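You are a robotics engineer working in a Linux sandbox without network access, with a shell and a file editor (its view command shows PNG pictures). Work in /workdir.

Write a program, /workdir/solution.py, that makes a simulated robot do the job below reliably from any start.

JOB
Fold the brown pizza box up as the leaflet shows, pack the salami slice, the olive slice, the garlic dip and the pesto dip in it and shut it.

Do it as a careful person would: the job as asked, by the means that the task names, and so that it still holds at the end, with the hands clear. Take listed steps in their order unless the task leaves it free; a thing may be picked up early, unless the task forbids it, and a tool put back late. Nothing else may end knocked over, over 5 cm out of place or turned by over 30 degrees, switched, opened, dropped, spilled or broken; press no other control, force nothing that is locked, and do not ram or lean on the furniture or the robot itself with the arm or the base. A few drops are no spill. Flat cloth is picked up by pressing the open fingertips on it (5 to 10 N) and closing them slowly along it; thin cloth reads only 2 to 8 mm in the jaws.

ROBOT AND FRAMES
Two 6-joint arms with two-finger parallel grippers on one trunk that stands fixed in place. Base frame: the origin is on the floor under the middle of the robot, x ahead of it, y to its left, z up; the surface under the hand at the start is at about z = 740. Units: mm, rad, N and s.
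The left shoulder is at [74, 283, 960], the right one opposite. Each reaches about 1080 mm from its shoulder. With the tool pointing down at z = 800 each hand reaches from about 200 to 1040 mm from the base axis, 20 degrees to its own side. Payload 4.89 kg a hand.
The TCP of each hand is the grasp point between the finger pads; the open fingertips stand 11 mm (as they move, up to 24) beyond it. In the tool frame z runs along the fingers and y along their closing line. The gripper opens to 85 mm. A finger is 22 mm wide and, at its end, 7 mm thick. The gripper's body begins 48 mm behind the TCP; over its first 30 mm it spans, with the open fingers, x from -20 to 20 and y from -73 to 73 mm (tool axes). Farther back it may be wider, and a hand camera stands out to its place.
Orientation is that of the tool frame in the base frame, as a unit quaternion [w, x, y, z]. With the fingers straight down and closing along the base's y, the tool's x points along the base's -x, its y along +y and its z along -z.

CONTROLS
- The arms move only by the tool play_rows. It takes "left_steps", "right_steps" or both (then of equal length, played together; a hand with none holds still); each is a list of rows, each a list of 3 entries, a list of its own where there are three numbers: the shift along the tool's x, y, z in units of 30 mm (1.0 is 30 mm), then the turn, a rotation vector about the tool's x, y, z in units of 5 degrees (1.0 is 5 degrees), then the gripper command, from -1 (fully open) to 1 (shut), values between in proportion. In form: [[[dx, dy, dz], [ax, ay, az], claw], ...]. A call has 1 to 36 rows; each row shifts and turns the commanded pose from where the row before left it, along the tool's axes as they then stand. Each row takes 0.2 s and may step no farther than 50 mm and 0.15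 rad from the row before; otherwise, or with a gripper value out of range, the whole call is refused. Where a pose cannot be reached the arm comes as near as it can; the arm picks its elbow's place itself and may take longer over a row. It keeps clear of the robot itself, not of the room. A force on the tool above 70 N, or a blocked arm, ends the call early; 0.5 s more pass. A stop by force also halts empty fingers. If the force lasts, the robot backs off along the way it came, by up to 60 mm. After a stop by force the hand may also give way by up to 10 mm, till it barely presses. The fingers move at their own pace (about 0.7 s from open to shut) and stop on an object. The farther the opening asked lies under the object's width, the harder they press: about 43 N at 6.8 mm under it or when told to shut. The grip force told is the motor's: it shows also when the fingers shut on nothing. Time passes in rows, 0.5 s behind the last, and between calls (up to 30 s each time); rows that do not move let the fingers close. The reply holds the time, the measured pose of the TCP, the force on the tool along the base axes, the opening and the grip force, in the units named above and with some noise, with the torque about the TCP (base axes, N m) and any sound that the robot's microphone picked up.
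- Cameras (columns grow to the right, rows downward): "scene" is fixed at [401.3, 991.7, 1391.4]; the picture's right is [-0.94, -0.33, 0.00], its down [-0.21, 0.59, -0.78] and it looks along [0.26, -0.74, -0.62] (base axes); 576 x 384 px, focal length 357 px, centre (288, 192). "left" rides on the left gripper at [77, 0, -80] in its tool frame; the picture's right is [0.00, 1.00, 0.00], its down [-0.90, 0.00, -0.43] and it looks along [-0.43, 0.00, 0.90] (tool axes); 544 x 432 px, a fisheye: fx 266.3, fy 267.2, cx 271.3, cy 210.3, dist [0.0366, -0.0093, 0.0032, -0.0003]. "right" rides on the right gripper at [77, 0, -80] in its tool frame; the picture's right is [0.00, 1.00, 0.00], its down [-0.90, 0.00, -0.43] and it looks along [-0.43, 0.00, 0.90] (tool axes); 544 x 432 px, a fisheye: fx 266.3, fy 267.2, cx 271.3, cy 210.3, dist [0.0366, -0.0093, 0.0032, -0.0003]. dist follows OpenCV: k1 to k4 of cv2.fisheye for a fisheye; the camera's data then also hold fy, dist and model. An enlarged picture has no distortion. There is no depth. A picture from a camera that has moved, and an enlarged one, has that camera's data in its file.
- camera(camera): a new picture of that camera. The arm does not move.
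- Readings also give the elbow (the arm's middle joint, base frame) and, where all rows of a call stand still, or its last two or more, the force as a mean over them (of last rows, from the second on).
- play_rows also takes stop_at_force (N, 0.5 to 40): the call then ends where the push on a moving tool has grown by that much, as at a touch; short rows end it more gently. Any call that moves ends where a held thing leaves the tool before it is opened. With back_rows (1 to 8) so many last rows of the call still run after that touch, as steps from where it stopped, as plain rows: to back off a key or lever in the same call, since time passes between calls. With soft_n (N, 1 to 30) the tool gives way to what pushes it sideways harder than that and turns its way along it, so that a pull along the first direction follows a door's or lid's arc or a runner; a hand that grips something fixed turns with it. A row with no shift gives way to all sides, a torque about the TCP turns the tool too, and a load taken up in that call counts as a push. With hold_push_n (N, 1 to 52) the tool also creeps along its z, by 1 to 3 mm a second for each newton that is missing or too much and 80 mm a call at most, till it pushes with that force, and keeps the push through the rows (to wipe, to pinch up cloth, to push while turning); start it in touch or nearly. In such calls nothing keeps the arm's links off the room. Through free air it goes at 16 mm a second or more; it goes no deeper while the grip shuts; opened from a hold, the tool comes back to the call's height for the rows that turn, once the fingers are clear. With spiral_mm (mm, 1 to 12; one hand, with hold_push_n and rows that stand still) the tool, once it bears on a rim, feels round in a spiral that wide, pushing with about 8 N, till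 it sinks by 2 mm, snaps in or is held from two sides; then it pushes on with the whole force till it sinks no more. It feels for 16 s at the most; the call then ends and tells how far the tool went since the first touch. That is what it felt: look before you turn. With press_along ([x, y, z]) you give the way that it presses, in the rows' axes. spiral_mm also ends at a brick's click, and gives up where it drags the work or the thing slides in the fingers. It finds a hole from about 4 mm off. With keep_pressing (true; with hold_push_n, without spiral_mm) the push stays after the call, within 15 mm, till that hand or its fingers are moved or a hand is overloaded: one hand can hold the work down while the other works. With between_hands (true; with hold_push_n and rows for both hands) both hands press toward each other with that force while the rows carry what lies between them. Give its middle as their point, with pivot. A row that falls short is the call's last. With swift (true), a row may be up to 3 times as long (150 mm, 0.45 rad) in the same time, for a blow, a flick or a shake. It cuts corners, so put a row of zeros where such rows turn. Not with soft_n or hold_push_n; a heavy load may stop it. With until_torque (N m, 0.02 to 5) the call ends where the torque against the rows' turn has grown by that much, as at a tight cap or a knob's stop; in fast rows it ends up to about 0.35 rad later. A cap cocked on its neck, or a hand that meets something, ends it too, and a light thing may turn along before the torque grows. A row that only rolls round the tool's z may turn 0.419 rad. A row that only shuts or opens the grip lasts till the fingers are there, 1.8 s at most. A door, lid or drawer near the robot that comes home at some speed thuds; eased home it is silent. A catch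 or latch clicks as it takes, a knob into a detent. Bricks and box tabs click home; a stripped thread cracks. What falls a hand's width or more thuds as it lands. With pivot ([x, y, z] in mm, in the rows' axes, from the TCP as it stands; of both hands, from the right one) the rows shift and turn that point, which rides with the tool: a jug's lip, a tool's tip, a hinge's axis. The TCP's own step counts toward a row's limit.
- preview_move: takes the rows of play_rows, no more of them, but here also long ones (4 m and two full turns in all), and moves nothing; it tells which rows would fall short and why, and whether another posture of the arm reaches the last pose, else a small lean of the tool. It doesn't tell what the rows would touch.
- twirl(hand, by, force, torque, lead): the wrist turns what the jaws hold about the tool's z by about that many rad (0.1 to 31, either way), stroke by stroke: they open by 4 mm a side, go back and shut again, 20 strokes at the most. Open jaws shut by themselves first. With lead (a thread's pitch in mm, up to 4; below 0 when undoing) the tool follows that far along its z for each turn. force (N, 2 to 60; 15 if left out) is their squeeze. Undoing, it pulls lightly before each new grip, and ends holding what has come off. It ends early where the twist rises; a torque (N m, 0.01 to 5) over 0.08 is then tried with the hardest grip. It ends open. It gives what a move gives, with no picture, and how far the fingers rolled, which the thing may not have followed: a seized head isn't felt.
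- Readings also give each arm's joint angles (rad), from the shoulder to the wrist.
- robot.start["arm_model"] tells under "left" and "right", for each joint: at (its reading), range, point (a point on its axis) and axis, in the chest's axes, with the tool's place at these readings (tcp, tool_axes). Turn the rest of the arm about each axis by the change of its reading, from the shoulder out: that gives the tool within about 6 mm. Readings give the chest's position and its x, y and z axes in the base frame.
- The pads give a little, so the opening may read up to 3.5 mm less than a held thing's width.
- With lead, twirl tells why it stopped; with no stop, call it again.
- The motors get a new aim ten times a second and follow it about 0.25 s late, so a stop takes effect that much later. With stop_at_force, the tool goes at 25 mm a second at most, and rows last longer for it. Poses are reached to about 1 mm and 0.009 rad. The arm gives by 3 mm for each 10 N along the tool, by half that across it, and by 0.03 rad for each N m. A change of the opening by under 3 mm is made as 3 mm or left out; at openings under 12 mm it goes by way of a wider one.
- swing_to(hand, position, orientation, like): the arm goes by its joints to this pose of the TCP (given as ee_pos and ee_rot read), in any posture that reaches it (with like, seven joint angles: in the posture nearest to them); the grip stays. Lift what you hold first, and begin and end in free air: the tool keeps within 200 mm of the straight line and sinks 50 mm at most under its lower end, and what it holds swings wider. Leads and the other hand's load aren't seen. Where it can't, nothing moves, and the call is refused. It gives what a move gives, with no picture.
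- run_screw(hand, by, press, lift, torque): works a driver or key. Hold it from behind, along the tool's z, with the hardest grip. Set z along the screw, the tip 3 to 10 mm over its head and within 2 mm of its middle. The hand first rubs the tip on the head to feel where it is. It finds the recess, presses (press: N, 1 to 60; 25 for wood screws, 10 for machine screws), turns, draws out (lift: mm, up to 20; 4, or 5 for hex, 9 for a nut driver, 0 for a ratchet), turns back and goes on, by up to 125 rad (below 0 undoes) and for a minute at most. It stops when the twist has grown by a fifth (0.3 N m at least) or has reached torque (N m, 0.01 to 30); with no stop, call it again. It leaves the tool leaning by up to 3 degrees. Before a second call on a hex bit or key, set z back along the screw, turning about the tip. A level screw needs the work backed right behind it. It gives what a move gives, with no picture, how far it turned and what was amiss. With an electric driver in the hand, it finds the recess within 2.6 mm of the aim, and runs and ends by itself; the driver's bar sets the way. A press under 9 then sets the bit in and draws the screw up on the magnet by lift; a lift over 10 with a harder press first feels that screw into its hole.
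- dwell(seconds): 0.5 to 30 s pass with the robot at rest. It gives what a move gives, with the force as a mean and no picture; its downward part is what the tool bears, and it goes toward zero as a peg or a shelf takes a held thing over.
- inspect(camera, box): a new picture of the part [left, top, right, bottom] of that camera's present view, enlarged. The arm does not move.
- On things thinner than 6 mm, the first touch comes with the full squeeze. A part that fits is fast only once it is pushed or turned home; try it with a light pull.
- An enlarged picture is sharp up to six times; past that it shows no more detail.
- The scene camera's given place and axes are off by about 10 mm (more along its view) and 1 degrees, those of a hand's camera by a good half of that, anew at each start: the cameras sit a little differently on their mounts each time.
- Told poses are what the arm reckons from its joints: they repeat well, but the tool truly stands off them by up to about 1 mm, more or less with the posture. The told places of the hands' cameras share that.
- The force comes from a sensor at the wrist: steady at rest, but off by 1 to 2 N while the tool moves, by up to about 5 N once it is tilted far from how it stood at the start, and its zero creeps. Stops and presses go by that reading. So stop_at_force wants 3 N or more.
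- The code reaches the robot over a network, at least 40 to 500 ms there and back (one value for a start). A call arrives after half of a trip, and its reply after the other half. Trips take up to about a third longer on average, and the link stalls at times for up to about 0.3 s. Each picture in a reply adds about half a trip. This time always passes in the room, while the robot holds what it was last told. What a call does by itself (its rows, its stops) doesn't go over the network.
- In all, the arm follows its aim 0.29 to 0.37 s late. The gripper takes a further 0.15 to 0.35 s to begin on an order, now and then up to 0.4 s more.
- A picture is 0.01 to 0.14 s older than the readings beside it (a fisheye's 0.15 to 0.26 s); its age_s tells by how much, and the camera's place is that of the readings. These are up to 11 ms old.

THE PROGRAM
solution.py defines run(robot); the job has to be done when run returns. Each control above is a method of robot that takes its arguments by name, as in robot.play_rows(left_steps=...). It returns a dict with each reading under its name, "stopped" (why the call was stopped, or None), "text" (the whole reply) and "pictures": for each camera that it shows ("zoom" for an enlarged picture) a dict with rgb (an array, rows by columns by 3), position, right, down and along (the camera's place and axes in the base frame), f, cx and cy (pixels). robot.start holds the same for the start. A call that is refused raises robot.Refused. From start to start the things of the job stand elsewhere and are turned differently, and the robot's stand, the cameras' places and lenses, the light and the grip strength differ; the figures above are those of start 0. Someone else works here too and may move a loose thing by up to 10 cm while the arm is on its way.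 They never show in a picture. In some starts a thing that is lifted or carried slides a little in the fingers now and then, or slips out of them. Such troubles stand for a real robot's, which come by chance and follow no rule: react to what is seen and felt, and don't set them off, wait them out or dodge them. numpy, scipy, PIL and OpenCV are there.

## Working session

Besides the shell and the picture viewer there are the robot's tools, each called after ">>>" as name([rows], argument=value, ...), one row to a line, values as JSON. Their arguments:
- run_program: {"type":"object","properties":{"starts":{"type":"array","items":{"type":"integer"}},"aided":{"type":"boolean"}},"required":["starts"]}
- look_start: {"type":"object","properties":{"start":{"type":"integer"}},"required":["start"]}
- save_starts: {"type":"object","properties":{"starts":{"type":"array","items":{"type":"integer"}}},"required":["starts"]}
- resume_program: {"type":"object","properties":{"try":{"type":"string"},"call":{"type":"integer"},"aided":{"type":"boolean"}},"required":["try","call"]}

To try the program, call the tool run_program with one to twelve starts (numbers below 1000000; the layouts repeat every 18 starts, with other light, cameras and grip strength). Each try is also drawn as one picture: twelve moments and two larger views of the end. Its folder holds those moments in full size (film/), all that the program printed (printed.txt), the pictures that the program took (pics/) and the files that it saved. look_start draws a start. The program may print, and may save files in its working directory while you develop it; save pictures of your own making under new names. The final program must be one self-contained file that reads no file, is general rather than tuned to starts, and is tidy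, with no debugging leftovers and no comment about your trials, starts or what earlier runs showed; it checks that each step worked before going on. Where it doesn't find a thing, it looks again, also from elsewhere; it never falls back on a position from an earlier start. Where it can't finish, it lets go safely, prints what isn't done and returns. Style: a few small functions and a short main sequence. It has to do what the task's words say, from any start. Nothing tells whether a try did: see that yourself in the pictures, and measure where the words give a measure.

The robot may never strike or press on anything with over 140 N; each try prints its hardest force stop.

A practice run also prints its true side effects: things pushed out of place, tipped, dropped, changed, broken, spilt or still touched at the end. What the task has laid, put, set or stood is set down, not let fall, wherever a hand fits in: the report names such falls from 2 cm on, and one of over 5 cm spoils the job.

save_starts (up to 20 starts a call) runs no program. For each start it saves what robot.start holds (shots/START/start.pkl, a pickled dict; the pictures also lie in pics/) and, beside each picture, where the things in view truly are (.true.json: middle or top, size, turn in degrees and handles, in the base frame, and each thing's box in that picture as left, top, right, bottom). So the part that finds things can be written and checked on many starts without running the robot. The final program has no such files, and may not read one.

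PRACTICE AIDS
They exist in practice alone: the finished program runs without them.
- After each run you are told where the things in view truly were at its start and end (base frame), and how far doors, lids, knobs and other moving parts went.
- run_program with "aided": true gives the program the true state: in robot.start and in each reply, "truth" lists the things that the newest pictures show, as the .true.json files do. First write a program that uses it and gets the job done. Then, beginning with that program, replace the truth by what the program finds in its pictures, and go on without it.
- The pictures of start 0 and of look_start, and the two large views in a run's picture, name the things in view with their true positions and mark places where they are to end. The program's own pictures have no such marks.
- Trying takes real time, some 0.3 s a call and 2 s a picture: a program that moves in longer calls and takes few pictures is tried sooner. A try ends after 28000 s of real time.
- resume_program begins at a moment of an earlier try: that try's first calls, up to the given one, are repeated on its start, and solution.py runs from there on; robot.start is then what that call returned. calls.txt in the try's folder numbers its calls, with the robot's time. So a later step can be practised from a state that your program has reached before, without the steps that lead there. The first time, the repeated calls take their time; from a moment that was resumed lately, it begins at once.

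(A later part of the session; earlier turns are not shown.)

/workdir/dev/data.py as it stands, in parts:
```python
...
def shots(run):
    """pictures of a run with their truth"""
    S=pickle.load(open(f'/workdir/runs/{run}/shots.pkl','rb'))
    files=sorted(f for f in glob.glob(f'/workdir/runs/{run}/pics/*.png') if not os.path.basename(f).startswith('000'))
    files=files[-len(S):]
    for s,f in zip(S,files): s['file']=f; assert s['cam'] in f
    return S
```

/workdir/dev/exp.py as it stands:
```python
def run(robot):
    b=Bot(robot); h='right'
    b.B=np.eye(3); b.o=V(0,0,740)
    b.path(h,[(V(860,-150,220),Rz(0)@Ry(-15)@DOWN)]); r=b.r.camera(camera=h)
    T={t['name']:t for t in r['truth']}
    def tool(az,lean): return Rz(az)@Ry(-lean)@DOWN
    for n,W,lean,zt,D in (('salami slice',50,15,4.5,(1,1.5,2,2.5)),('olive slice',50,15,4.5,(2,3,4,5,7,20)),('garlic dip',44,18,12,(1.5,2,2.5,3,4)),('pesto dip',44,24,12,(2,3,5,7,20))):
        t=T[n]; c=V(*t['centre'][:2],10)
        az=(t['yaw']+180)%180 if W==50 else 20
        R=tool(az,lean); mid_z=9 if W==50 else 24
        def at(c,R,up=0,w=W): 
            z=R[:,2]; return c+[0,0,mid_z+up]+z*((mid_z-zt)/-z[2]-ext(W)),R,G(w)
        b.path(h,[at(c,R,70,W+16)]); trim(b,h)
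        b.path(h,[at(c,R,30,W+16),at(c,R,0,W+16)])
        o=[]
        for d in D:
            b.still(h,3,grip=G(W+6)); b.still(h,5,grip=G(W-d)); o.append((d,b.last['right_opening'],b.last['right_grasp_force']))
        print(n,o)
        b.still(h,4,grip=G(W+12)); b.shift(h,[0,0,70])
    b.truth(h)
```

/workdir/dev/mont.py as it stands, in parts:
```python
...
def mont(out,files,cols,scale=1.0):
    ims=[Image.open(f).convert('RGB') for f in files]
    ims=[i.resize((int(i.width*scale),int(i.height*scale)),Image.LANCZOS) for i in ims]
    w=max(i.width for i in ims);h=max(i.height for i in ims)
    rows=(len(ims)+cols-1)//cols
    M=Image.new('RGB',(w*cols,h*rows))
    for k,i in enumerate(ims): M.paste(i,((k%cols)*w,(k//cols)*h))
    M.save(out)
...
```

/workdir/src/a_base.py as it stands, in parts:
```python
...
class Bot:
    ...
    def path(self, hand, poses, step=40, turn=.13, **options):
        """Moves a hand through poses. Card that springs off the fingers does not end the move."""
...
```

```bash
cd /workdir; cat src/b_truth.py; cat src/c_steps.py
```

```text
import pickle, collections
Food = collections.namedtuple('Food', 'name width squeeze grip_z tip_z round place')
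FOODS = (Food('salami slice', 50, 45.5, 9, 4.5, False, (-27, -35)), Food('olive slice', 50, 45.5, 9, 4.5, False, (-27, 38)),
         Food('garlic dip', 44, 39, 24, 12, True, (53, -35)), Food('pesto dip', 44, 39, 24, 12, True, (53, 38)))
SH={'left side':'LS','right side':'RS','left front ear':'LFE','right front ear':'RFE','left back ear':'LBE','right back ear':'RBE','front wall':'FW','wall top':'WT','inner wall':'IW','back wall':'BW','lid':'LID','left lid wing':'LW','right lid wing':'RW','lid flap':'FL'}
NCALL=[0]; SEEN={}; SHOTS=[]
def log(*a):
    with open('log.txt','a') as f: print(NCALL[0],*a,file=f)
def fmt(v): return '('+' '.join(f'{x:.1f}' for x in v)+')'
def note(bot,*a): log('NOTE',*[round(x,1) if isinstance(x,float) else x for x in a])
_play=Bot.play
def play(self,rows,**o):
    import sys
    NCALL[0]+=1
    try: return _play(self,rows,**o)
    finally:
        f=sys._getframe(1)
        while f.f_code.co_name in ('path','go','touch','stay','rise','under_edge'): f=f.f_back
        h=list(rows)[0]; L=self.last
        e=' '.join(l for l in L['text'].split('\n') if not l.startswith(('time','left_','right_','chest','left joints','right joints')))
        if 'by as much as was asked' in e: e='TOUCH'
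        m=self.to_box((*self.reading(h),0))[0]
        log(f.f_code.co_name,h[0],fmt(m),'d',fmt(m-self.pose(h)[0]),'F',fmt(self.force(h)),'op',self.opening(h),'|',fmt(self.force(LEFT if h==RIGHT else RIGHT)),e[:220])
Bot.play=play
_dwell=Bot.dwell
def dwell(self,s):
    NCALL[0]+=1; _dwell(self,s); log('dwell',fmt(self.force(LEFT)),fmt(self.force(RIGHT)))
Bot.dwell=dwell
def shot(bot,cam,tag):
    NCALL[0]+=1; r=bot.robot.camera(camera=cam)
    T={t['name'].replace('brown pizza box','').strip():t for t in r.get('truth',[])}
    SEEN.update(T)
    SHOTS.append(dict(n=NCALL[0],cam=cam,tag=tag,truth=T,place=bot.place.copy(),tcp={h:bot.reading(h) for h in HANDS},op={h:bot.opening(h) for h in HANDS}))
    pickle.dump(SHOTS,open('shots.pkl','wb'))
    log('T',tag,' '.join(sorted(f"{SH[n]}={t['now']:.0f}" for n,t in T.items() if n in SH and abs(t['now'])>1.5)))
    return T
def true_place(bot,T):
    if '' not in T: log('no box in truth'); return
    M={'':(0,0),'front wall':(0,-96.5),'back wall':(0,96.5),'left side':(-91.5,-0.5),'right side':(91.5,-0.5)}
    yaw=T['']['yaw']
    if abs(T.get('back wall',{'now':9})['now'])<3: M['lid']=(0,146.5); M['lid flap']=(0,329.5)
    A=np.array([M[k] for k in M if k in T],float); P=np.array([T[k].get('pivot',T[k].get('centre'))[:2] for k in M if k in T])
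    if len(A)>2:
        a=(A-A.mean(0))@[1,1j]; p=(P-P.mean(0))@[1,1j]; yaw=np.degrees(np.angle((p*a.conj()).sum()))
    bot.place=vec(*(P.mean(0)-rot('z',yaw)[:2,:2]@A.mean(0)),yaw); log('   at',fmt(bot.place))
def extra_look(bot,hand,tag): shot(bot,hand,tag)
def look(bot,hand,tag='',high=False):
    bot.rise(hand,130) if bot.pose(hand)[0][2]<100 else None
    if high: p=vec(35,110,300)
    else: p=vec(10,150,220) if hand==LEFT else vec(10,-140,200)
    q=bot.pose(hand)
    way=[(vec(*q[0][:2],max(q[0][2],p[2]-30)),q[1],q[2])] if high else []
    bot.go(hand,*way,(p,DOWN,OPEN)); true_place(bot,shot(bot,hand,tag))
def find_blank(bot):
    bot.go(LEFT,(vec(-10,90,260),rot('z',-bot.place[2])@DOWN,OPEN)); true_place(bot,shot(bot,LEFT,'blank'))
LAY=[(662,275,500),(809,128,650),(755,115,600),(716,199,550),(730,234,550),(804,150,650),(700,134,550),(743,178,600),(774,219,600),(826,96,650),(634,182,500),(745,134,600),(814,304,650),(695,210,550),(681,118,550),(813,68,650),(747,289,550),(636,145,500)]
def survey(bot):
    T={t['name'].replace('brown pizza box','').strip():t for t in bot.robot.start['truth']}; SEEN.update(T)
    true_place(bot,T); edge=min(LAY,key=lambda l:np.hypot(*(bot.place[:2]-l[:2])))[2]
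    find_blank(bot); bot.edge=edge
    bot.go(RIGHT,bot.to_box((vec(edge+70,bot.place[1]-300,TABLE_Z+260),DOWN,OPEN))); shot(bot,RIGHT,'survey')
    s,o=[vec(*SEEN[k]['centre'][:2]) for k in ('salami slice','olive slice')]
    u=(o-s)/np.linalg.norm(o-s); v=vec(-u[1],u[0]); c=s+u*93
    P=np.array([c+u*a+v*b for a in np.linspace(-135,135,28) for b in np.linspace(-62,62,13)])
    lim=P[np.abs(P[:,0]-edge-105)<125][:,1]; lim=lim.max() if len(lim) else -200
    log('edge',edge,'limit',lim)
    return edge,lim
def calibrate(bot):
    for hand,y,rolls in ((LEFT,110,(90,0,-90)),(RIGHT,-110,(-90,0,90))):
        park(bot,LEFT if hand==RIGHT else RIGHT)
        for r in rolls:
            bot.go(hand,(vec(0,y,220),rot('z',r)@DOWN,OPEN)); true_place(bot,shot(bot,hand,f'cal{r}'))
def overview(bot):
    for x in (70,250):
        bot.go(RIGHT,bot.to_box((vec(bot.edge+x,bot.place[1]-330,TABLE_Z+240),rot('y',-8)@DOWN,OPEN))); shot(bot,RIGHT,'overview')
def find_food(bot,food):
    c=vec(*SEEN[food.name]['centre'][:2]); b=np.degrees(np.arctan2(c[1]+420,c[0]-60))
    axes=rot('z',b)@rot('y',-15)@DOWN
    bot.go(RIGHT,bot.to_box((vec(*c,TABLE_Z+10)-axes[:,2]*160,axes,OPEN)))
    T=shot(bot,RIGHT,'food'); t=T[food.name]
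    log('food',food.name,t['centre'],t['yaw'],t['tilt'])
    return vec(*t['centre'][:2],t['foot_top_z'][0]),t['yaw']

# ---------------------------------------------------------------- placing the blank

def drag(bot, goal):
    """Slides the flat blank toward a place with one fingertip of each hand."""
    poses = {LEFT: tips_at(vec(-30, 200, 3), rot('z', -90) @ DOWN, 0),
             RIGHT: tips_at(vec(-60, -130, 3), rot('z', 10) @ rot('y', -25) @ DOWN, 0)}
    for hand in HANDS:
        bot.go(hand, moved(poses[hand], z=80), moved(poses[hand], z=10))
        bot.touch(hand, 20, 4)
    rows = {}
    for hand in HANDS:
        way = carried(bot, moved(bot.pose(hand), z=-4), goal, np.r_[0, 0, np.linspace(0, 1, 14), 1])
        rows[hand] = bot.rows(hand, way + [moved(way[-1], z=z) for z in (10, 40, 80, 120)], 50, .15)
    bot.play(rows)
    bot.place = goal.copy()


def carried(bot, pose, goal, shares):
    """The poses of a hand that rides on the box while the box goes to the goal."""
    shift, turn = rot('z', -bot.place[2]) @ vec(*(goal - bot.place)[:2], 0), goal[2] - bot.place[2]
    return [(rot('z', turn * s) @ pose[0] + shift * s, rot('z', turn * s) @ pose[1], pose[2]) for s in shares]


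def place_blank(bot):
    """Brings the blank square to the table's edge, where both hands reach all round it."""
    edge, limit = survey(bot)
    goal = vec(edge + 105, max(limit + 238, 140), 0)
    for _ in range(5):
        miss = np.abs(goal - bot.place)
        if miss[:2].max() < 5 and miss[2] < 1.5:
            return
        drag(bot, vec(goal[0], max(goal[1], bot.place[1]), 0) if miss[2] > 8 else goal)
        find_blank(bot)
    raise Unfinished('the blank could not be brought within reach')


# ---------------------------------------------------------------- folding the tray

def under_edge(bot, hand, pose_at):
    """Sets an open finger on the table beside a flat edge; returns the fingertip's height there."""
    pose = pose_at(0)
    bot.go(hand, moved(pose, z=80), moved(pose, z=7))
    bot.touch(hand, 9, 3)
    return bot.pose(hand)[0][2] - pose[0][2] - 1.5


def fold_side(bot, side):
    """Pushes on the edge of a side until it rises, and bends it over until the crease has set."""
    axes = rot('y', 4 * side) @ rot('z', -90) @ DOWN

    def at(angle, radius, z=0):
        return tips_at(vec(side * (91.5 + radius * cos(angle)), 15, radius * sin(angle) + z), axes, OPEN, side)

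    floor = under_edge(bot, LEFT, lambda z: at(0, 53, z))
    angles = 3, 7, 12, 18, 25, 32, *range(40, 141, 10), 147
    bot.path(LEFT, [at(0, radius, floor) for radius in (49, 46, 43, 42.5)]
             + [at(a, np.interp(a, [30, 60, 90], [42.5, 42, 40])) for a in angles])
    bot.dwell(12)
    bot.path(LEFT, [at(a, 41) for a in (130, 110, 90, 70)] + [at(70, 41, 60)])


def fold_ear(bot, hand, side, end):
    """Sweeps an ear of a standing side inward with the shut fingers."""
    axes = rot('x', 35 if (side, end) == (FAR, FRONT) else 0) @ DOWN

    def at(angle):
        outward, along = vec(side * cos(angle), end * sin(angle), 0), vec(-side * sin(angle), end * cos(angle), 0)
        thickness = np.abs(outward @ axes[:, :2]) @ [11, 7] + 1.5
        return tips_at(vec(side * 92.5, end * 93.3, 10) + 42 * along + thickness * outward, axes, 0)

    bot.go(hand, moved(at(-22), z=65))
    bot.path(hand, [at(a) for a in (-22, *range(-10, 141, 10), 142)])
    bot.dwell(12)
    bot.path(hand, [at(a) for a in range(127, 55, -15)] + [moved(at(60), z=70)])


def outer_tip(y, z, tilt, opening=OPEN, end=FRONT):
    """The pose with the tip of the finger that is nearer that end of the blank at (y, z)."""
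    return tips_at(vec(0, y, z), rot('x', -end * tilt) @ DOWN, opening, end)


def astride(z, opening):
    """The pose with one finger on either side of the front wall."""
    return tips_at(vec(0, -93, z), DOWN, opening)


def crease_wall_top(bot):
    """Lifts the front panel by its edge and pushes on, so that it buckles at the top of the wall."""
    def at(angle):
        radius = 104 - np.interp(angle, [3, 8, 17, 25], [5.5, 4.5, 4, 6])
        tilt = np.interp(angle, [1.5, 5, 12, 20], [4, 12, 30, 45])
        return outer_tip(-96.5 - radius * cos(angle), radius * sin(angle) - .5, tilt)

    floor = under_edge(bot, RIGHT, lambda z: outer_tip(-206, z, 4))
    bot.path(RIGHT, [outer_tip(y, floor, 4) for y in (-201, -198, -195.5, -195)]
             + [at(a) for a in (1.5, 3, 5, 8, 11, 14, 17, 20, 22.5)]
             + [outer_tip(*p) for p in ((-185, 40.5, 45), (-180, 42, 45), (-174, 43, 45), (-166, 43, 38),
                                        (-156, 43, 28), (-144, 43, 18), (-130, 40, 10))], turn=.07)
    bot.path(RIGHT, [outer_tip(-146, 35, 6), outer_tip(-153, 20, 4)]
             + [outer_tip(y, floor, 4) for y in (-153, -147, -143.5, -142.5)], step=10)


def standing(angle):
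    """The pose with the right hand's outer finger behind the front wall as that rises."""
    radius = np.interp(angle, [40, 90], [46, 38])
    y = -96.5 - radius * cos(angle) - np.interp(angle, [40, 90], [0, 2])
    return outer_tip(y, radius * sin(angle), np.interp(angle, [30, 90], [4, 30]))


def roll_wall(bot, first):
    """Stands the front wall up, rolls the inner wall over the ears and pinches until its tabs are in."""
    bot.path(RIGHT, [standing(a) for a in (3, 7, 12, 18, 25, 32, 40, 50, 60, 70, 80, 90) if a >= first]
             + [outer_tip(-99, 37, 66)])
    rolling = (37, 64, 45), (36, 45, 37), (36, 27, 31), (35, 4, 27), (26, 0, 24)
    bot.path(RIGHT, [outer_tip(-99, *p) for p in rolling], step=2.5, turn=.05)
    for _ in range(4):
        bot.path(RIGHT, [outer_tip(-99, 13, 0, 23)] * 2, step=2.5)
        bot.path(RIGHT, [outer_tip(-99, 17, 0, 13)], step=1.2)
        bot.path(RIGHT, [astride(17, 0)] * 14)
        note(bot, 'pinch', bot.opening(RIGHT))
        if bot.opening(RIGHT) < 10.8:
            break
    draw_tabs_down(bot)


def draw_tabs_down(bot):
    """Lowers the fingers that pinch the front wall, which drags the tabs into their slots, and lets go."""
    bot.path(RIGHT, [astride(9, 0)] * 6, step=1.5)
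    bot.path(RIGHT, [astride(11, 40)] * 4 + [astride(75, 40)])


def seat_front(bot):
    """Presses on the top of the front wall so that its tabs sit in their slots; returns its height."""
    pose = tips_at(vec(0, -90, 60), rot('x', 5) @ rot('z', -90) @ DOWN, 0)
    bot.go(RIGHT, moved(pose, z=20), pose)
    bot.touch(RIGHT, 15, 4)
    bot.stay(RIGHT, 10, hold_push_n=45)
    height = 60 + bot.to_box((*bot.reading(RIGHT), 0))[0][2] - pose[0][2]
    note(bot, 'seat', height)
    bot.rise(RIGHT, 120)
    return height


def turn_tray(bot, goal):
    """Takes the tray by its front wall and slides it to the goal."""
    bot.go(RIGHT, astride(80, 36))
    bot.path(RIGHT, [astride(28, opening) for opening in (36, 25, 15, 3, 3, 3)])
    note(bot, 'wall', bot.opening(RIGHT))
    way = carried(bot, bot.pose(RIGHT), goal, np.linspace(0, 1, 9))
    bot.path(RIGHT, way + [jaws(way[-1], 36)] * 4 + [jaws(moved(way[-1], z=70), 36)])
    bot.place = goal.copy()


# ---------------------------------------------------------------- folding the lid

def raise_lid(bot):
    """Gets a finger under the flap where that overhangs the table and lifts lid and back wall as one plate."""
    def at(angle, radius=None):
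        radius = radius or np.interp(angle, [14, 30], [263, 251.5])
        tilt = np.interp(angle, [0, 8, 30, 98], [35, 45, 45, -3])
        y, z = 96.5 + radius * cos(angle) + 1.5 * sin(angle), radius * sin(angle) - .5
        return moved(outer_tip(y, z, tilt, end=BACK), x=-45)

    bot.go(LEFT, moved(at(-3, 283), z=120), moved(at(-3, 283), z=40))
    bot.path(LEFT, [at(-3, 283)] + [at(a) for a in (-3, -1, 1, 3, 5, 8, 11, 14, *range(20, 99, 6))], step=30)
    bot.dwell(12)
    bot.path(LEFT, [at(a) for a in (90, 80, 70, 60, 50, 44)]
             + [moved(outer_tip(327, 222, 35, end=BACK), x=-45), outer_tip(330, 330, 20, end=BACK)])


def lid_axes(angle):
    """The directions up the raised lid and out of its inner face."""
    return vec(0, cos(angle), sin(angle)), vec(0, -sin(angle), cos(angle))


def fold_wing(bot, side):
    """Turns a wing up between the fingers, then pinches it against the lid until the crease has set."""
    def at(lid, angle, reach, opening, slant):
        up, inward = lid_axes(lid)
        out = vec(side, 0, 0) * cos(angle) + inward * sin(angle)
        axes = tool_axes(side * (up * sin(slant) - out * cos(slant)), -up * cos(slant) - out * sin(slant))
        return tips_at(vec(side * 87, 96.5, 1.5) + 195.5 * up + reach * out, axes, opening)

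    def fork(angle, opening=0):
        return at(40, angle, 30, opening, 25)

    def pinch(angle, wider=0, out=0):
        half = (180 - angle) / 2
        return at(43, -half, 10 + out - 27 * cos(half), 54 * sin(half) + 3 / cos(half) + wider, 30)

    bot.go(LEFT, (vec(0, 380, 290), rot('x', -45) @ rot('z', -90) @ DOWN, 70),
           drawn_back(fork(0, 70), 90), drawn_back(fork(0, 70), 45))
    bot.path(LEFT, [fork(0, opening) for opening in (70, 55, 40, 25, 10, 0, 0, 0)])
    note(bot, 'fork', bot.opening(LEFT))
    bot.path(LEFT, [fork(a) for a in np.r_[5:121:7.5, 125]])
    bot.dwell(6)
    bot.path(LEFT, [fork(a) for a in np.r_[118:65:-7.5]] + [fork(68, 30)] * 3 + [drawn_back(fork(68, 30), 55)])
    bot.path(LEFT, [drawn_back(pinch(67, 16, 40), 55), pinch(67, 16, 40)])
    bot.path(LEFT, [pinch(67, 12, 6), pinch(67)], step=6)
    bot.path(LEFT, [pinch(a) for a in np.r_[75:121:7.5, 127:163:7, [163] * 4]])
    bot.dwell(12)
    bot.path(LEFT, [pinch(a) for a in range(153, 85, -12)] + [pinch(90, 12, 35), drawn_back(pinch(90, 12, 35), 60)])


def fold_flap(bot):
    """Turns the flap up between the fingers until the crease has set."""
    up, inward = lid_axes(40)

    def fork(angle, opening=0):
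        out, near = up * cos(angle) + inward * sin(angle), vec(NEAR, 0, 0)
        axes = tool_axes(near * cos(35) - out * sin(35), -out * cos(35) - near * sin(35))
        return tips_at(vec(0, 96.5, 1.5) + 233 * up + 17 * out, axes, opening)

    bot.go(LEFT, drawn_back(fork(0, 70), 110), drawn_back(fork(0, 70), 50))
    bot.path(LEFT, [fork(0, opening) for opening in (70, 55, 40, 25, 10, 0, 0, 0)])
    note(bot, 'fork', bot.opening(LEFT))
    bot.path(LEFT, [fork(a) for a in np.r_[5:113:7, 113]])
    bot.dwell(10)
    bot.path(LEFT, [fork(a) for a in np.r_[106:64:-7]] + [fork(65, 30)] * 3 + [drawn_back(fork(65, 30), 70)])


# ---------------------------------------------------------------- packing

def within_reach(pose):
    """Whether the right arm gets to a pose in the base frame with its elbow still a little bent."""
    return np.linalg.norm((pose[0] - 255 * pose[1][:, 2])[:2] - [60, -420]) < 905


def grasp(food, foot, heading, lean):
    """The pose in which the right hand holds a thing that stands on the point foot."""
    axes = rot('z', heading) @ rot('y', -lean) @ DOWN
    beyond = (food.grip_z - food.tip_z) / cos(lean)
    return tips_at(foot + vec(0, 0, food.grip_z) + axes[:, 2] * beyond, axes, food.width)


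def plan_grasp(bot, food, foot, yaw):
    """A heading and a lean of the hand that serve both to take a thing and to set it down."""
    bearing = np.degrees(np.arctan2(foot[1] + 420, foot[0] - 60))
    headings = [bearing] if food.round else sorted(((yaw + k - bearing + 180) % 360 - 180 + bearing for k in (0, 180)),
                                                    key=lambda heading: abs(heading - bearing))
    for lean in 15, 20, 24, 28:
        for heading in headings:
            if (within_reach(grasp(food, foot, heading, lean))
                    and within_reach(bot.to_base(grasp(food, vec(*food.place, 3), 0, lean)))):
                return heading, lean
    return None


def pull_closer(bot, foot, yaw):
    """Hooks the fingertips behind a slice that lies too far out and draws it sideways toward the robot."""
    heading = (yaw + 180) % 180 - 90
    out = vec(cos(heading), sin(heading), 0)
    pose = tips_at(foot + 46 * out + vec(0, 0, 12.5), rot('z', heading) @ rot('y', -35) @ DOWN, 30)
    bot.go(RIGHT, moved(bot.to_box(pose), z=70), moved(bot.to_box(pose), z=25))
    if not bot.touch(RIGHT, 25, 4):
        bot.path(RIGHT, [bot.to_box(moved(pose, *(-distance * out))) for distance in (90, 82)], step=8)
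    bot.rise(RIGHT, 120)


def take(bot, food):
    """Picks a thing up; returns the lean of the hand, or None where it has not got hold of it."""
    foot, yaw = find_food(bot, food)
    plan = plan_grasp(bot, food, foot, yaw)
    if plan is None:
        return pull_closer(bot, foot, yaw)
    pose = jaws(bot.to_box(grasp(food, foot, *plan)), food.width + 16)
    bot.go(RIGHT, moved(pose, z=110), moved(pose, z=32))
    extra_look(bot, RIGHT, 'low')
    if np.linalg.norm(vec(*SEEN[food.name]['centre'][:2]) - foot[:2]) > 4 or bot.touch(RIGHT, 30, 4):
        return bot.rise(RIGHT, 120)
    bot.path(RIGHT, [jaws(pose, food.width + 4)] * 3 + [jaws(pose, food.squeeze)] * 4)
    note(bot, 'grip', bot.opening(RIGHT), bot.last['right_grasp_force'])
    pose = jaws(pose, food.squeeze)
    bot.path(RIGHT, [moved(pose, z=15), moved(pose, z=52)], step=15)
    extra_look(bot, RIGHT, 'lifted')
    if SEEN[food.name]['centre'][2] < 790:
        return bot.rise(RIGHT, 120)
    return plan[1]


def pack_one(bot, food):
    """Takes one thing from the board and sets it down at its place in the box."""
    for _ in range(5):
        lean = take(bot, food)
        if lean:
            break
    else:
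        raise Unfinished(f'the {food.name} could not be picked up')
    pose = jaws(grasp(food, vec(*food.place, 3), 0, lean), food.squeeze)
    bot.path(RIGHT, [moved(pose, z=59)], step=25)
    note(bot, 'carried', bot.opening(RIGHT), bot.last['right_grasp_force'])
    extra_look(bot, RIGHT, 'over')
    extra_look(bot, LEFT, 'watch')
    bot.path(RIGHT, [moved(pose, z=6)], step=20)
    bot.touch(RIGHT, 7, 3)
    bot.stay(RIGHT, 4, food.width + 7)
    bot.rise(RIGHT, 130)


def pack(bot):
    bot.go(LEFT, (vec(35, 250, 330), rot('x', -25) @ DOWN, OPEN))
    overview(bot)
    order = FOODS
    t = SEEN[FOODS[0].name]; foot, yaw = vec(*t['centre'][:2], 750), t['yaw']
    if plan_grasp(bot, FOODS[0], foot, yaw) is None:
        order = FOODS[1], FOODS[0], *FOODS[2:]
    for food in order:
        pack_one(bot, food)
        extra_look(bot, RIGHT, 'packed')


# ---------------------------------------------------------------- shutting

def pressing(point, normal, tilt=62, opening=50):
    """The pose with the left hand's inner finger on the outer face of card through a point (y, z)."""
    across, back = vec(cos(tilt), -sin(tilt)), vec(sin(tilt), cos(tilt))
    depth = min((a * across + b * back) @ normal for a, b in ((0, 0), (-6.5, 0), (-13, 6.5)))
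    return tips_at(vec(0, *(point + normal * (1.5 - depth))), rot('x', -tilt) @ DOWN, opening, -1)


def behind_lid(angle, distance):
    """Pushes on the lid while it is still in line with the back wall."""
    return pressing(vec(96.5, 1.5) + distance * vec(cos(angle), sin(angle)), vec(sin(angle), -cos(angle)))


def on_lid(slope, distance=36, tilt=62, opening=50):
    """Pushes on the lid while it stands open by slope on the upright back wall."""
    point = vec(96.5, 51.5) + distance * vec(-cos(slope), sin(slope))
    return pressing(point, vec(sin(slope), cos(slope)), tilt, opening)


def on_lid_and_wall(slope):
    """Pushes on the lid with one finger while the other keeps the back wall upright."""
    tilt, opening = min(62, slope + 17), np.interp(slope, [16, 45], [66, 50])
    for distance in np.arange(34, 80, .25):
        pose = on_lid(slope, distance, tilt, opening)
        if (pose[0] + pose[1] @ vec(0, opening / 2, tip_length(opening)))[1] <= 98:
            break
    return pose


def fence(y, z):
    """The pose with the flanks of the right hand's fingertips at (y, z), facing the front wall."""
    axes = rot('x', 30) @ rot('z', 90) @ DOWN
    return tips_at(vec(0, y, z) + 11 * axes[:, 0], axes, 50)


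def tucking(slope, flap, radius=28, wider=0):
    """The pose with the right hand's fingers on lid and flap, bending the flap in to that angle."""
    half, axes = (180 - flap) / 2, rot('x', flap / 2 - slope) @ DOWN
    crease = vec(0, 96.5 - 183 * cos(slope), 51.5 + 183 * sin(slope))
    opening = 2 * (radius * sin(half) + 1.5 * cos(half)) + wider
    return tips_at(crease + axes[:, 2] * (radius * cos(half) - 1.5 * sin(half)), axes, opening)


def shut_lid(bot):
    """The left hand swings the lid over while the right one braces the box and then tucks the flap in."""
    bot.go(RIGHT, fence(-125, 120), fence(-110, 30))
    bot.path(RIGHT, [fence(-94, 30)], step=4)
    start = behind_lid(26, 215)
    bot.go(LEFT, (vec(0, 400, 300), *start[1:]), drawn_back(start, 60))
    bot.path(LEFT, [behind_lid(a, np.interp(a, [50, 88], [215, 88])) for a in np.arange(26, 89, 3.1)]
             + [on_lid(slope) for slope in range(88, 47, -4)])
    bot.path(LEFT, [on_lid_and_wall(slope) for slope in range(45, 23, -3)])
    bot.path(RIGHT, [fence(-150, 110), drawn_back(tucking(24, 65, wider=14), 55)])
    bot.path(RIGHT, [drawn_back(tucking(24, 65, wider=14), 10), tucking(22, 65)], step=6)
    bot.path(RIGHT, [tucking(22, flap) for flap in (70, 75, 80, 85, 90, 95, 100, 105, 108, 108, 108)]
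             + [tucking(slope, 108) for slope in (20, 18, 16, 14, 12, 10.5, 10.5, 10.5)]
             + [tucking(9, 100, 25), tucking(7, 92, 20), tucking(5, 88, 14)])
    axes = rot('x', 20) @ DOWN
    bot.path(RIGHT, [moved(bot.pose(RIGHT), z=25), tips_at(vec(0, -55, 85), axes, 0)])
    bot.path(RIGHT, [tips_at(vec(0, -55, 54), axes, 0)], step=4)
    note(bot, 'pressed')
    bot.path(LEFT, [moved(bot.pose(LEFT), y=30, z=40), moved(bot.pose(LEFT), y=90, z=190)])
    bot.path(RIGHT, [moved(bot.pose(RIGHT), y=-30, z=100)])


# ---------------------------------------------------------------- the job

def fold_tray(bot):
    calibrate(bot)
    park(bot, LEFT)
    hold(bot, RIGHT, -35, 30)
    look(bot, LEFT)
    for side in NEAR, FAR:
        fold_side(bot, side)
        look(bot, LEFT, f'side{side}')
    park(bot, LEFT)
    park(bot, RIGHT)
    hold(bot, LEFT, 50, 50)
    look(bot, RIGHT)
    for side in NEAR, FAR:
        fold_ear(bot, RIGHT, side, FRONT)
        look(bot, RIGHT, f'ear{side}')
    crease_wall_top(bot)
    roll_wall(bot, 0)
    seat_front(bot)
    look(bot, RIGHT, 'seated')
    bot.rise(LEFT, 170)
    look(bot, LEFT)


def fold_lid(bot):
    x, y, _ = bot.place
    turn_tray(bot, vec(x - 6, max(y - 82, np.interp(x, [605, 755], [170, 135])), np.interp(x, [605, 755], [14, 20])))
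    look(bot, LEFT)
    hold(bot, RIGHT, -35, 50)
    look(bot, LEFT)
    for side in NEAR, FAR:
        fold_ear(bot, LEFT, side, BACK)
        look(bot, LEFT, f'bear{side}')
    raise_lid(bot)
    look(bot, LEFT, 'raised', True)
    if bot.place[0] < 640:
        bot.rise(RIGHT, 120)
        turn_tray(bot, vec(655, *bot.place[1:]))
        hold(bot, RIGHT, -35, 50)
        look(bot, LEFT, 'raised', True)
    for side in NEAR, FAR:
        fold_wing(bot, side)
        look(bot, LEFT, f'wing{side}', True)
    fold_flap(bot)
    look(bot, LEFT, 'flap', True)
    bot.rise(RIGHT, 170)


def run(robot):
    bot = Bot(robot)
    try:
        place_blank(bot)
        fold_tray(bot)
        fold_lid(bot)
        pack(bot)
        park(bot, RIGHT)
        look(bot, LEFT, 'full', True)
        shut_lid(bot)
        park(bot, RIGHT)
        bot.dwell(10)
        look(bot, LEFT, 'shut', True)
    except Unfinished as reason:
        print('Not done:', reason)
```

```bash
cd /workdir; cat dev/data.py dev/cam.py dev/mont.py; cat src/exp.py; ls runs | tail -40; df -h /workdir | tail -1
```

```text
import pickle,glob,os,sys,json
import numpy as np
sys.path.insert(0,'/workdir/dev')
from cam import load
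def shots(run):
    """pictures of a run with their truth"""
    S=pickle.load(open(f'/workdir/runs/{run}/shots.pkl','rb'))
    files=sorted(f for f in glob.glob(f'/workdir/runs/{run}/pics/*.png') if not os.path.basename(f).startswith('000'))
    files=files[-len(S):]
    for s,f in zip(S,files): s['file']=f; assert s['cam'] in f
    return S
import numpy as np, cv2, json
from PIL import Image
def load(base):
    base=base[:-4] if base.endswith('.png') else base
    p=json.load(open(base+'.json'))
    for k in ('position','right','down','along','dist'):
        if k in p: p[k]=np.array(p[k],float)
    p['rgb']=np.array(Image.open(base+'.png').convert('RGB'))
    return p
def proj(pic,P):
    d=np.asarray(P,float)-pic['position']
    x,y,z=d@pic['right'],d@pic['down'],d@pic['along']
    if pic.get('model')=='fisheye':
        r=np.hypot(x,y)+1e-9; th=np.arctan2(r,z); k=pic['dist']
        t=th*(1+k[0]*th**2+k[1]*th**4+k[2]*th**6+k[3]*th**8)
        return np.stack([pic['cx']+pic['f']*t*x/r,pic['cy']+pic['fy']*t*y/r],-1)
    return np.stack([pic['cx']+pic['f']*x/z,pic['cy']+pic['f']*y/z],-1)
def plan(pic,o,u,v,nu,nv):
    U,V=np.meshgrid(np.arange(nu),np.arange(nv))
    P=np.asarray(o)+U[...,None]*np.asarray(u)+V[...,None]*np.asarray(v)
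    m=proj(pic,P).astype(np.float32)
    return cv2.remap(pic['rgb'],m[...,0],m[...,1],cv2.INTER_CUBIC)
import sys
from PIL import Image
def mont(out,files,cols,scale=1.0):
    ims=[Image.open(f).convert('RGB') for f in files]
    ims=[i.resize((int(i.width*scale),int(i.height*scale)),Image.LANCZOS) for i in ims]
    w=max(i.width for i in ims);h=max(i.height for i in ims)
    rows=(len(ims)+cols-1)//cols
    M=Image.new('RGB',(w*cols,h*rows))
    for k,i in enumerate(ims): M.paste(i,((k%cols)*w,(k//cols)*h))
    M.save(out)
if __name__=='__main__': mont(sys.argv[1],sys.argv[4:],int(sys.argv[2]),float(sys.argv[3]))

def both(bot,tag):
    for c in (RIGHT,): T=shot(bot,c,tag)
def run(robot):
    bot=Bot(robot); bot.gap[LEFT]=50; bot.place=vec(611.5,263.3,0.7); floor=14.2-14.2-1.7
    floor=12.7-outer_tip(-142.5,0,4)[0][2]
    bot.aim[RIGHT]=bot.to_base(outer_tip(-142.5,floor,4))[:2]; bot.gap[RIGHT]=85
    both(bot,'')
    bot.stay(RIGHT,2); both(bot,'')
    for p in [(-143.5,floor,5,75),(-143.5,floor,6,65),(-143.5,floor,7,55),(-142.5,floor,7,55)]:
        bot.path(RIGHT,[outer_tip(*p)],step=2); both(bot,str(p))
    bot.path(RIGHT,[outer_tip(-143.5,floor,4),outer_tip(-142.5,floor,4)],step=2); both(bot,'open')
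    roll_wall(bot,0); both(bot,'rolled')
035_start12
036_start12
037_start12
038_start12
039_start12
040_start12
041_start12
042_start0
042_start12
043_start0
043_start12
043_start15
043_start8
044_start15
045_start0
045_start1
045_start10
045_start14
045_start15
045_start17
045_start3
045_start8
046_start0
047_start15
048_start11
048_start13
048_start16
048_start18
048_start2
048_start28
048_start35
048_start4
048_start5
048_start6
048_start7
048_start9
049_start4
050_start18
051_start18
052_start18
/dev/vda        252G  2.4G   79G   3% /
```

View /workdir/start0/pics/000_scene.png

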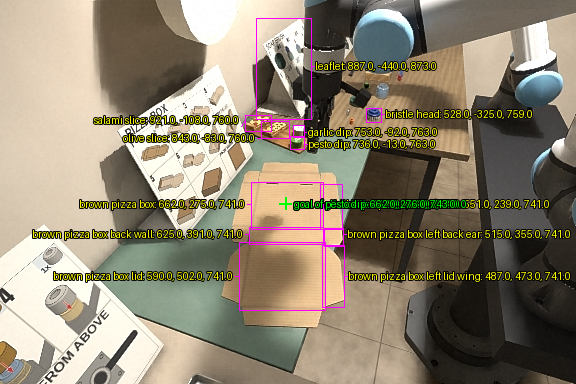

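```bash
cd /workdir; cat > dev/v0.py <<'E'
import sys; sys.path.insert(0,'dev')
from data import *; from mont import mont
S=shots('048_start5')
for i,s in enumerate(S): print(i,s['n'],s['cam'],s['tag'],np.round(s['place'],1))
mont('dev/m.png',[s['file'] for s in S[:12]],4,0.8)
mont('dev/m2.png',[s['file'] for s in S[12:28]],4,0.8)
E
python dev/v0.py
```

```text
0 2 left blank [804. 150.  -6.]
1 4 right survey [803.9 150.2  -5.5]
2 11 left blank [755. 140.   0.]
3 18 left blank [755. 140.   0.]
4 23 left cal90 [757.4 139.4  -0.9]
5 25 left cal0 [757.4 139.4  -0.9]
6 27 left cal-90 [757.4 139.4  -0.9]
7 32 right cal-90 [757.4 139.4  -0.9]
8 34 right cal0 [757.4 139.2  -1. ]
9 36 right cal90 [757.4 139.2  -1. ]
10 44 left  [757.4 139.2  -1. ]
11 51 left side-1 [757.6 139.6  -0.9]
12 58 left side1 [760.8 139.4  -1.2]
13 70 right  [760.6 139.8  -0.9]
14 76 right ear-1 [760.6 139.8  -0.9]
15 82 right ear1 [761.6 140.4  -0.9]
16 101 right seated [761.9 140.6  -1. ]
17 106 left  [763.2 140.8  -1.1]
18 111 left  [757.7 135.   20. ]
19 116 left  [756.3 135.2  19.7]
20 122 left bear-1 [756.5 135.2  19.7]
21 128 left bear1 [756.9 135.2  19.9]
22 134 left raised [757.7 135.2  19.7]
23 146 left wing-1 [758.3 135.2  19.7]
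24 158 left wing1 [760.7 136.2  19.7]
25 165 left flap [760.9 136.4  20. ]
26 171 right overview [761.5 136.2  20.4]
27 173 right overview [761.5 136.2  20.4]
28 175 right food [761.5 136.2  20.4]
29 177 right low [761.5 136.2  20.4]
30 181 right lifted [761.5 136.2  20.4]
31 183 right over [761.5 136.2  20.4]
32 184 left watch [761.5 136.2  20.4]
33 190 right packed [761.5 136.2  20.4]
34 192 right food [761.5 136.2  20.4]
35 194 right low [761.5 136.2  20.4]
36 198 right lifted [761.5 136.2  20.4]
37 200 right over [761.5 136.2  20.4]
38 201 left watch [761.5 136.2  20.4]
39 207 right packed [761.5 136.2  20.4]
40 209 right food [761.5 136.2  20.4]
41 211 right low [761.5 136.2  20.4]
42 215 right lifted [761.5 136.2  20.4]
43 217 right over [761.5 136.2  20.4]
44 218 left watch [761.5 136.2  20.4]
45 224 right packed [761.5 136.2  20.4]
46 226 right food [761.5 136.2  20.4]
47 228 right low [761.5 136.2  20.4]
48 232 right lifted [761.5 136.2  20.4]
49 234 right over [761.5 136.2  20.4]
50 235 left watch [761.5 136.2  20.4]
51 241 right packed [761.5 136.2  20.4]
52 246 left full [761.5 136.2  20.4]
53 264 left shut [761.7 131.   21. ]
```

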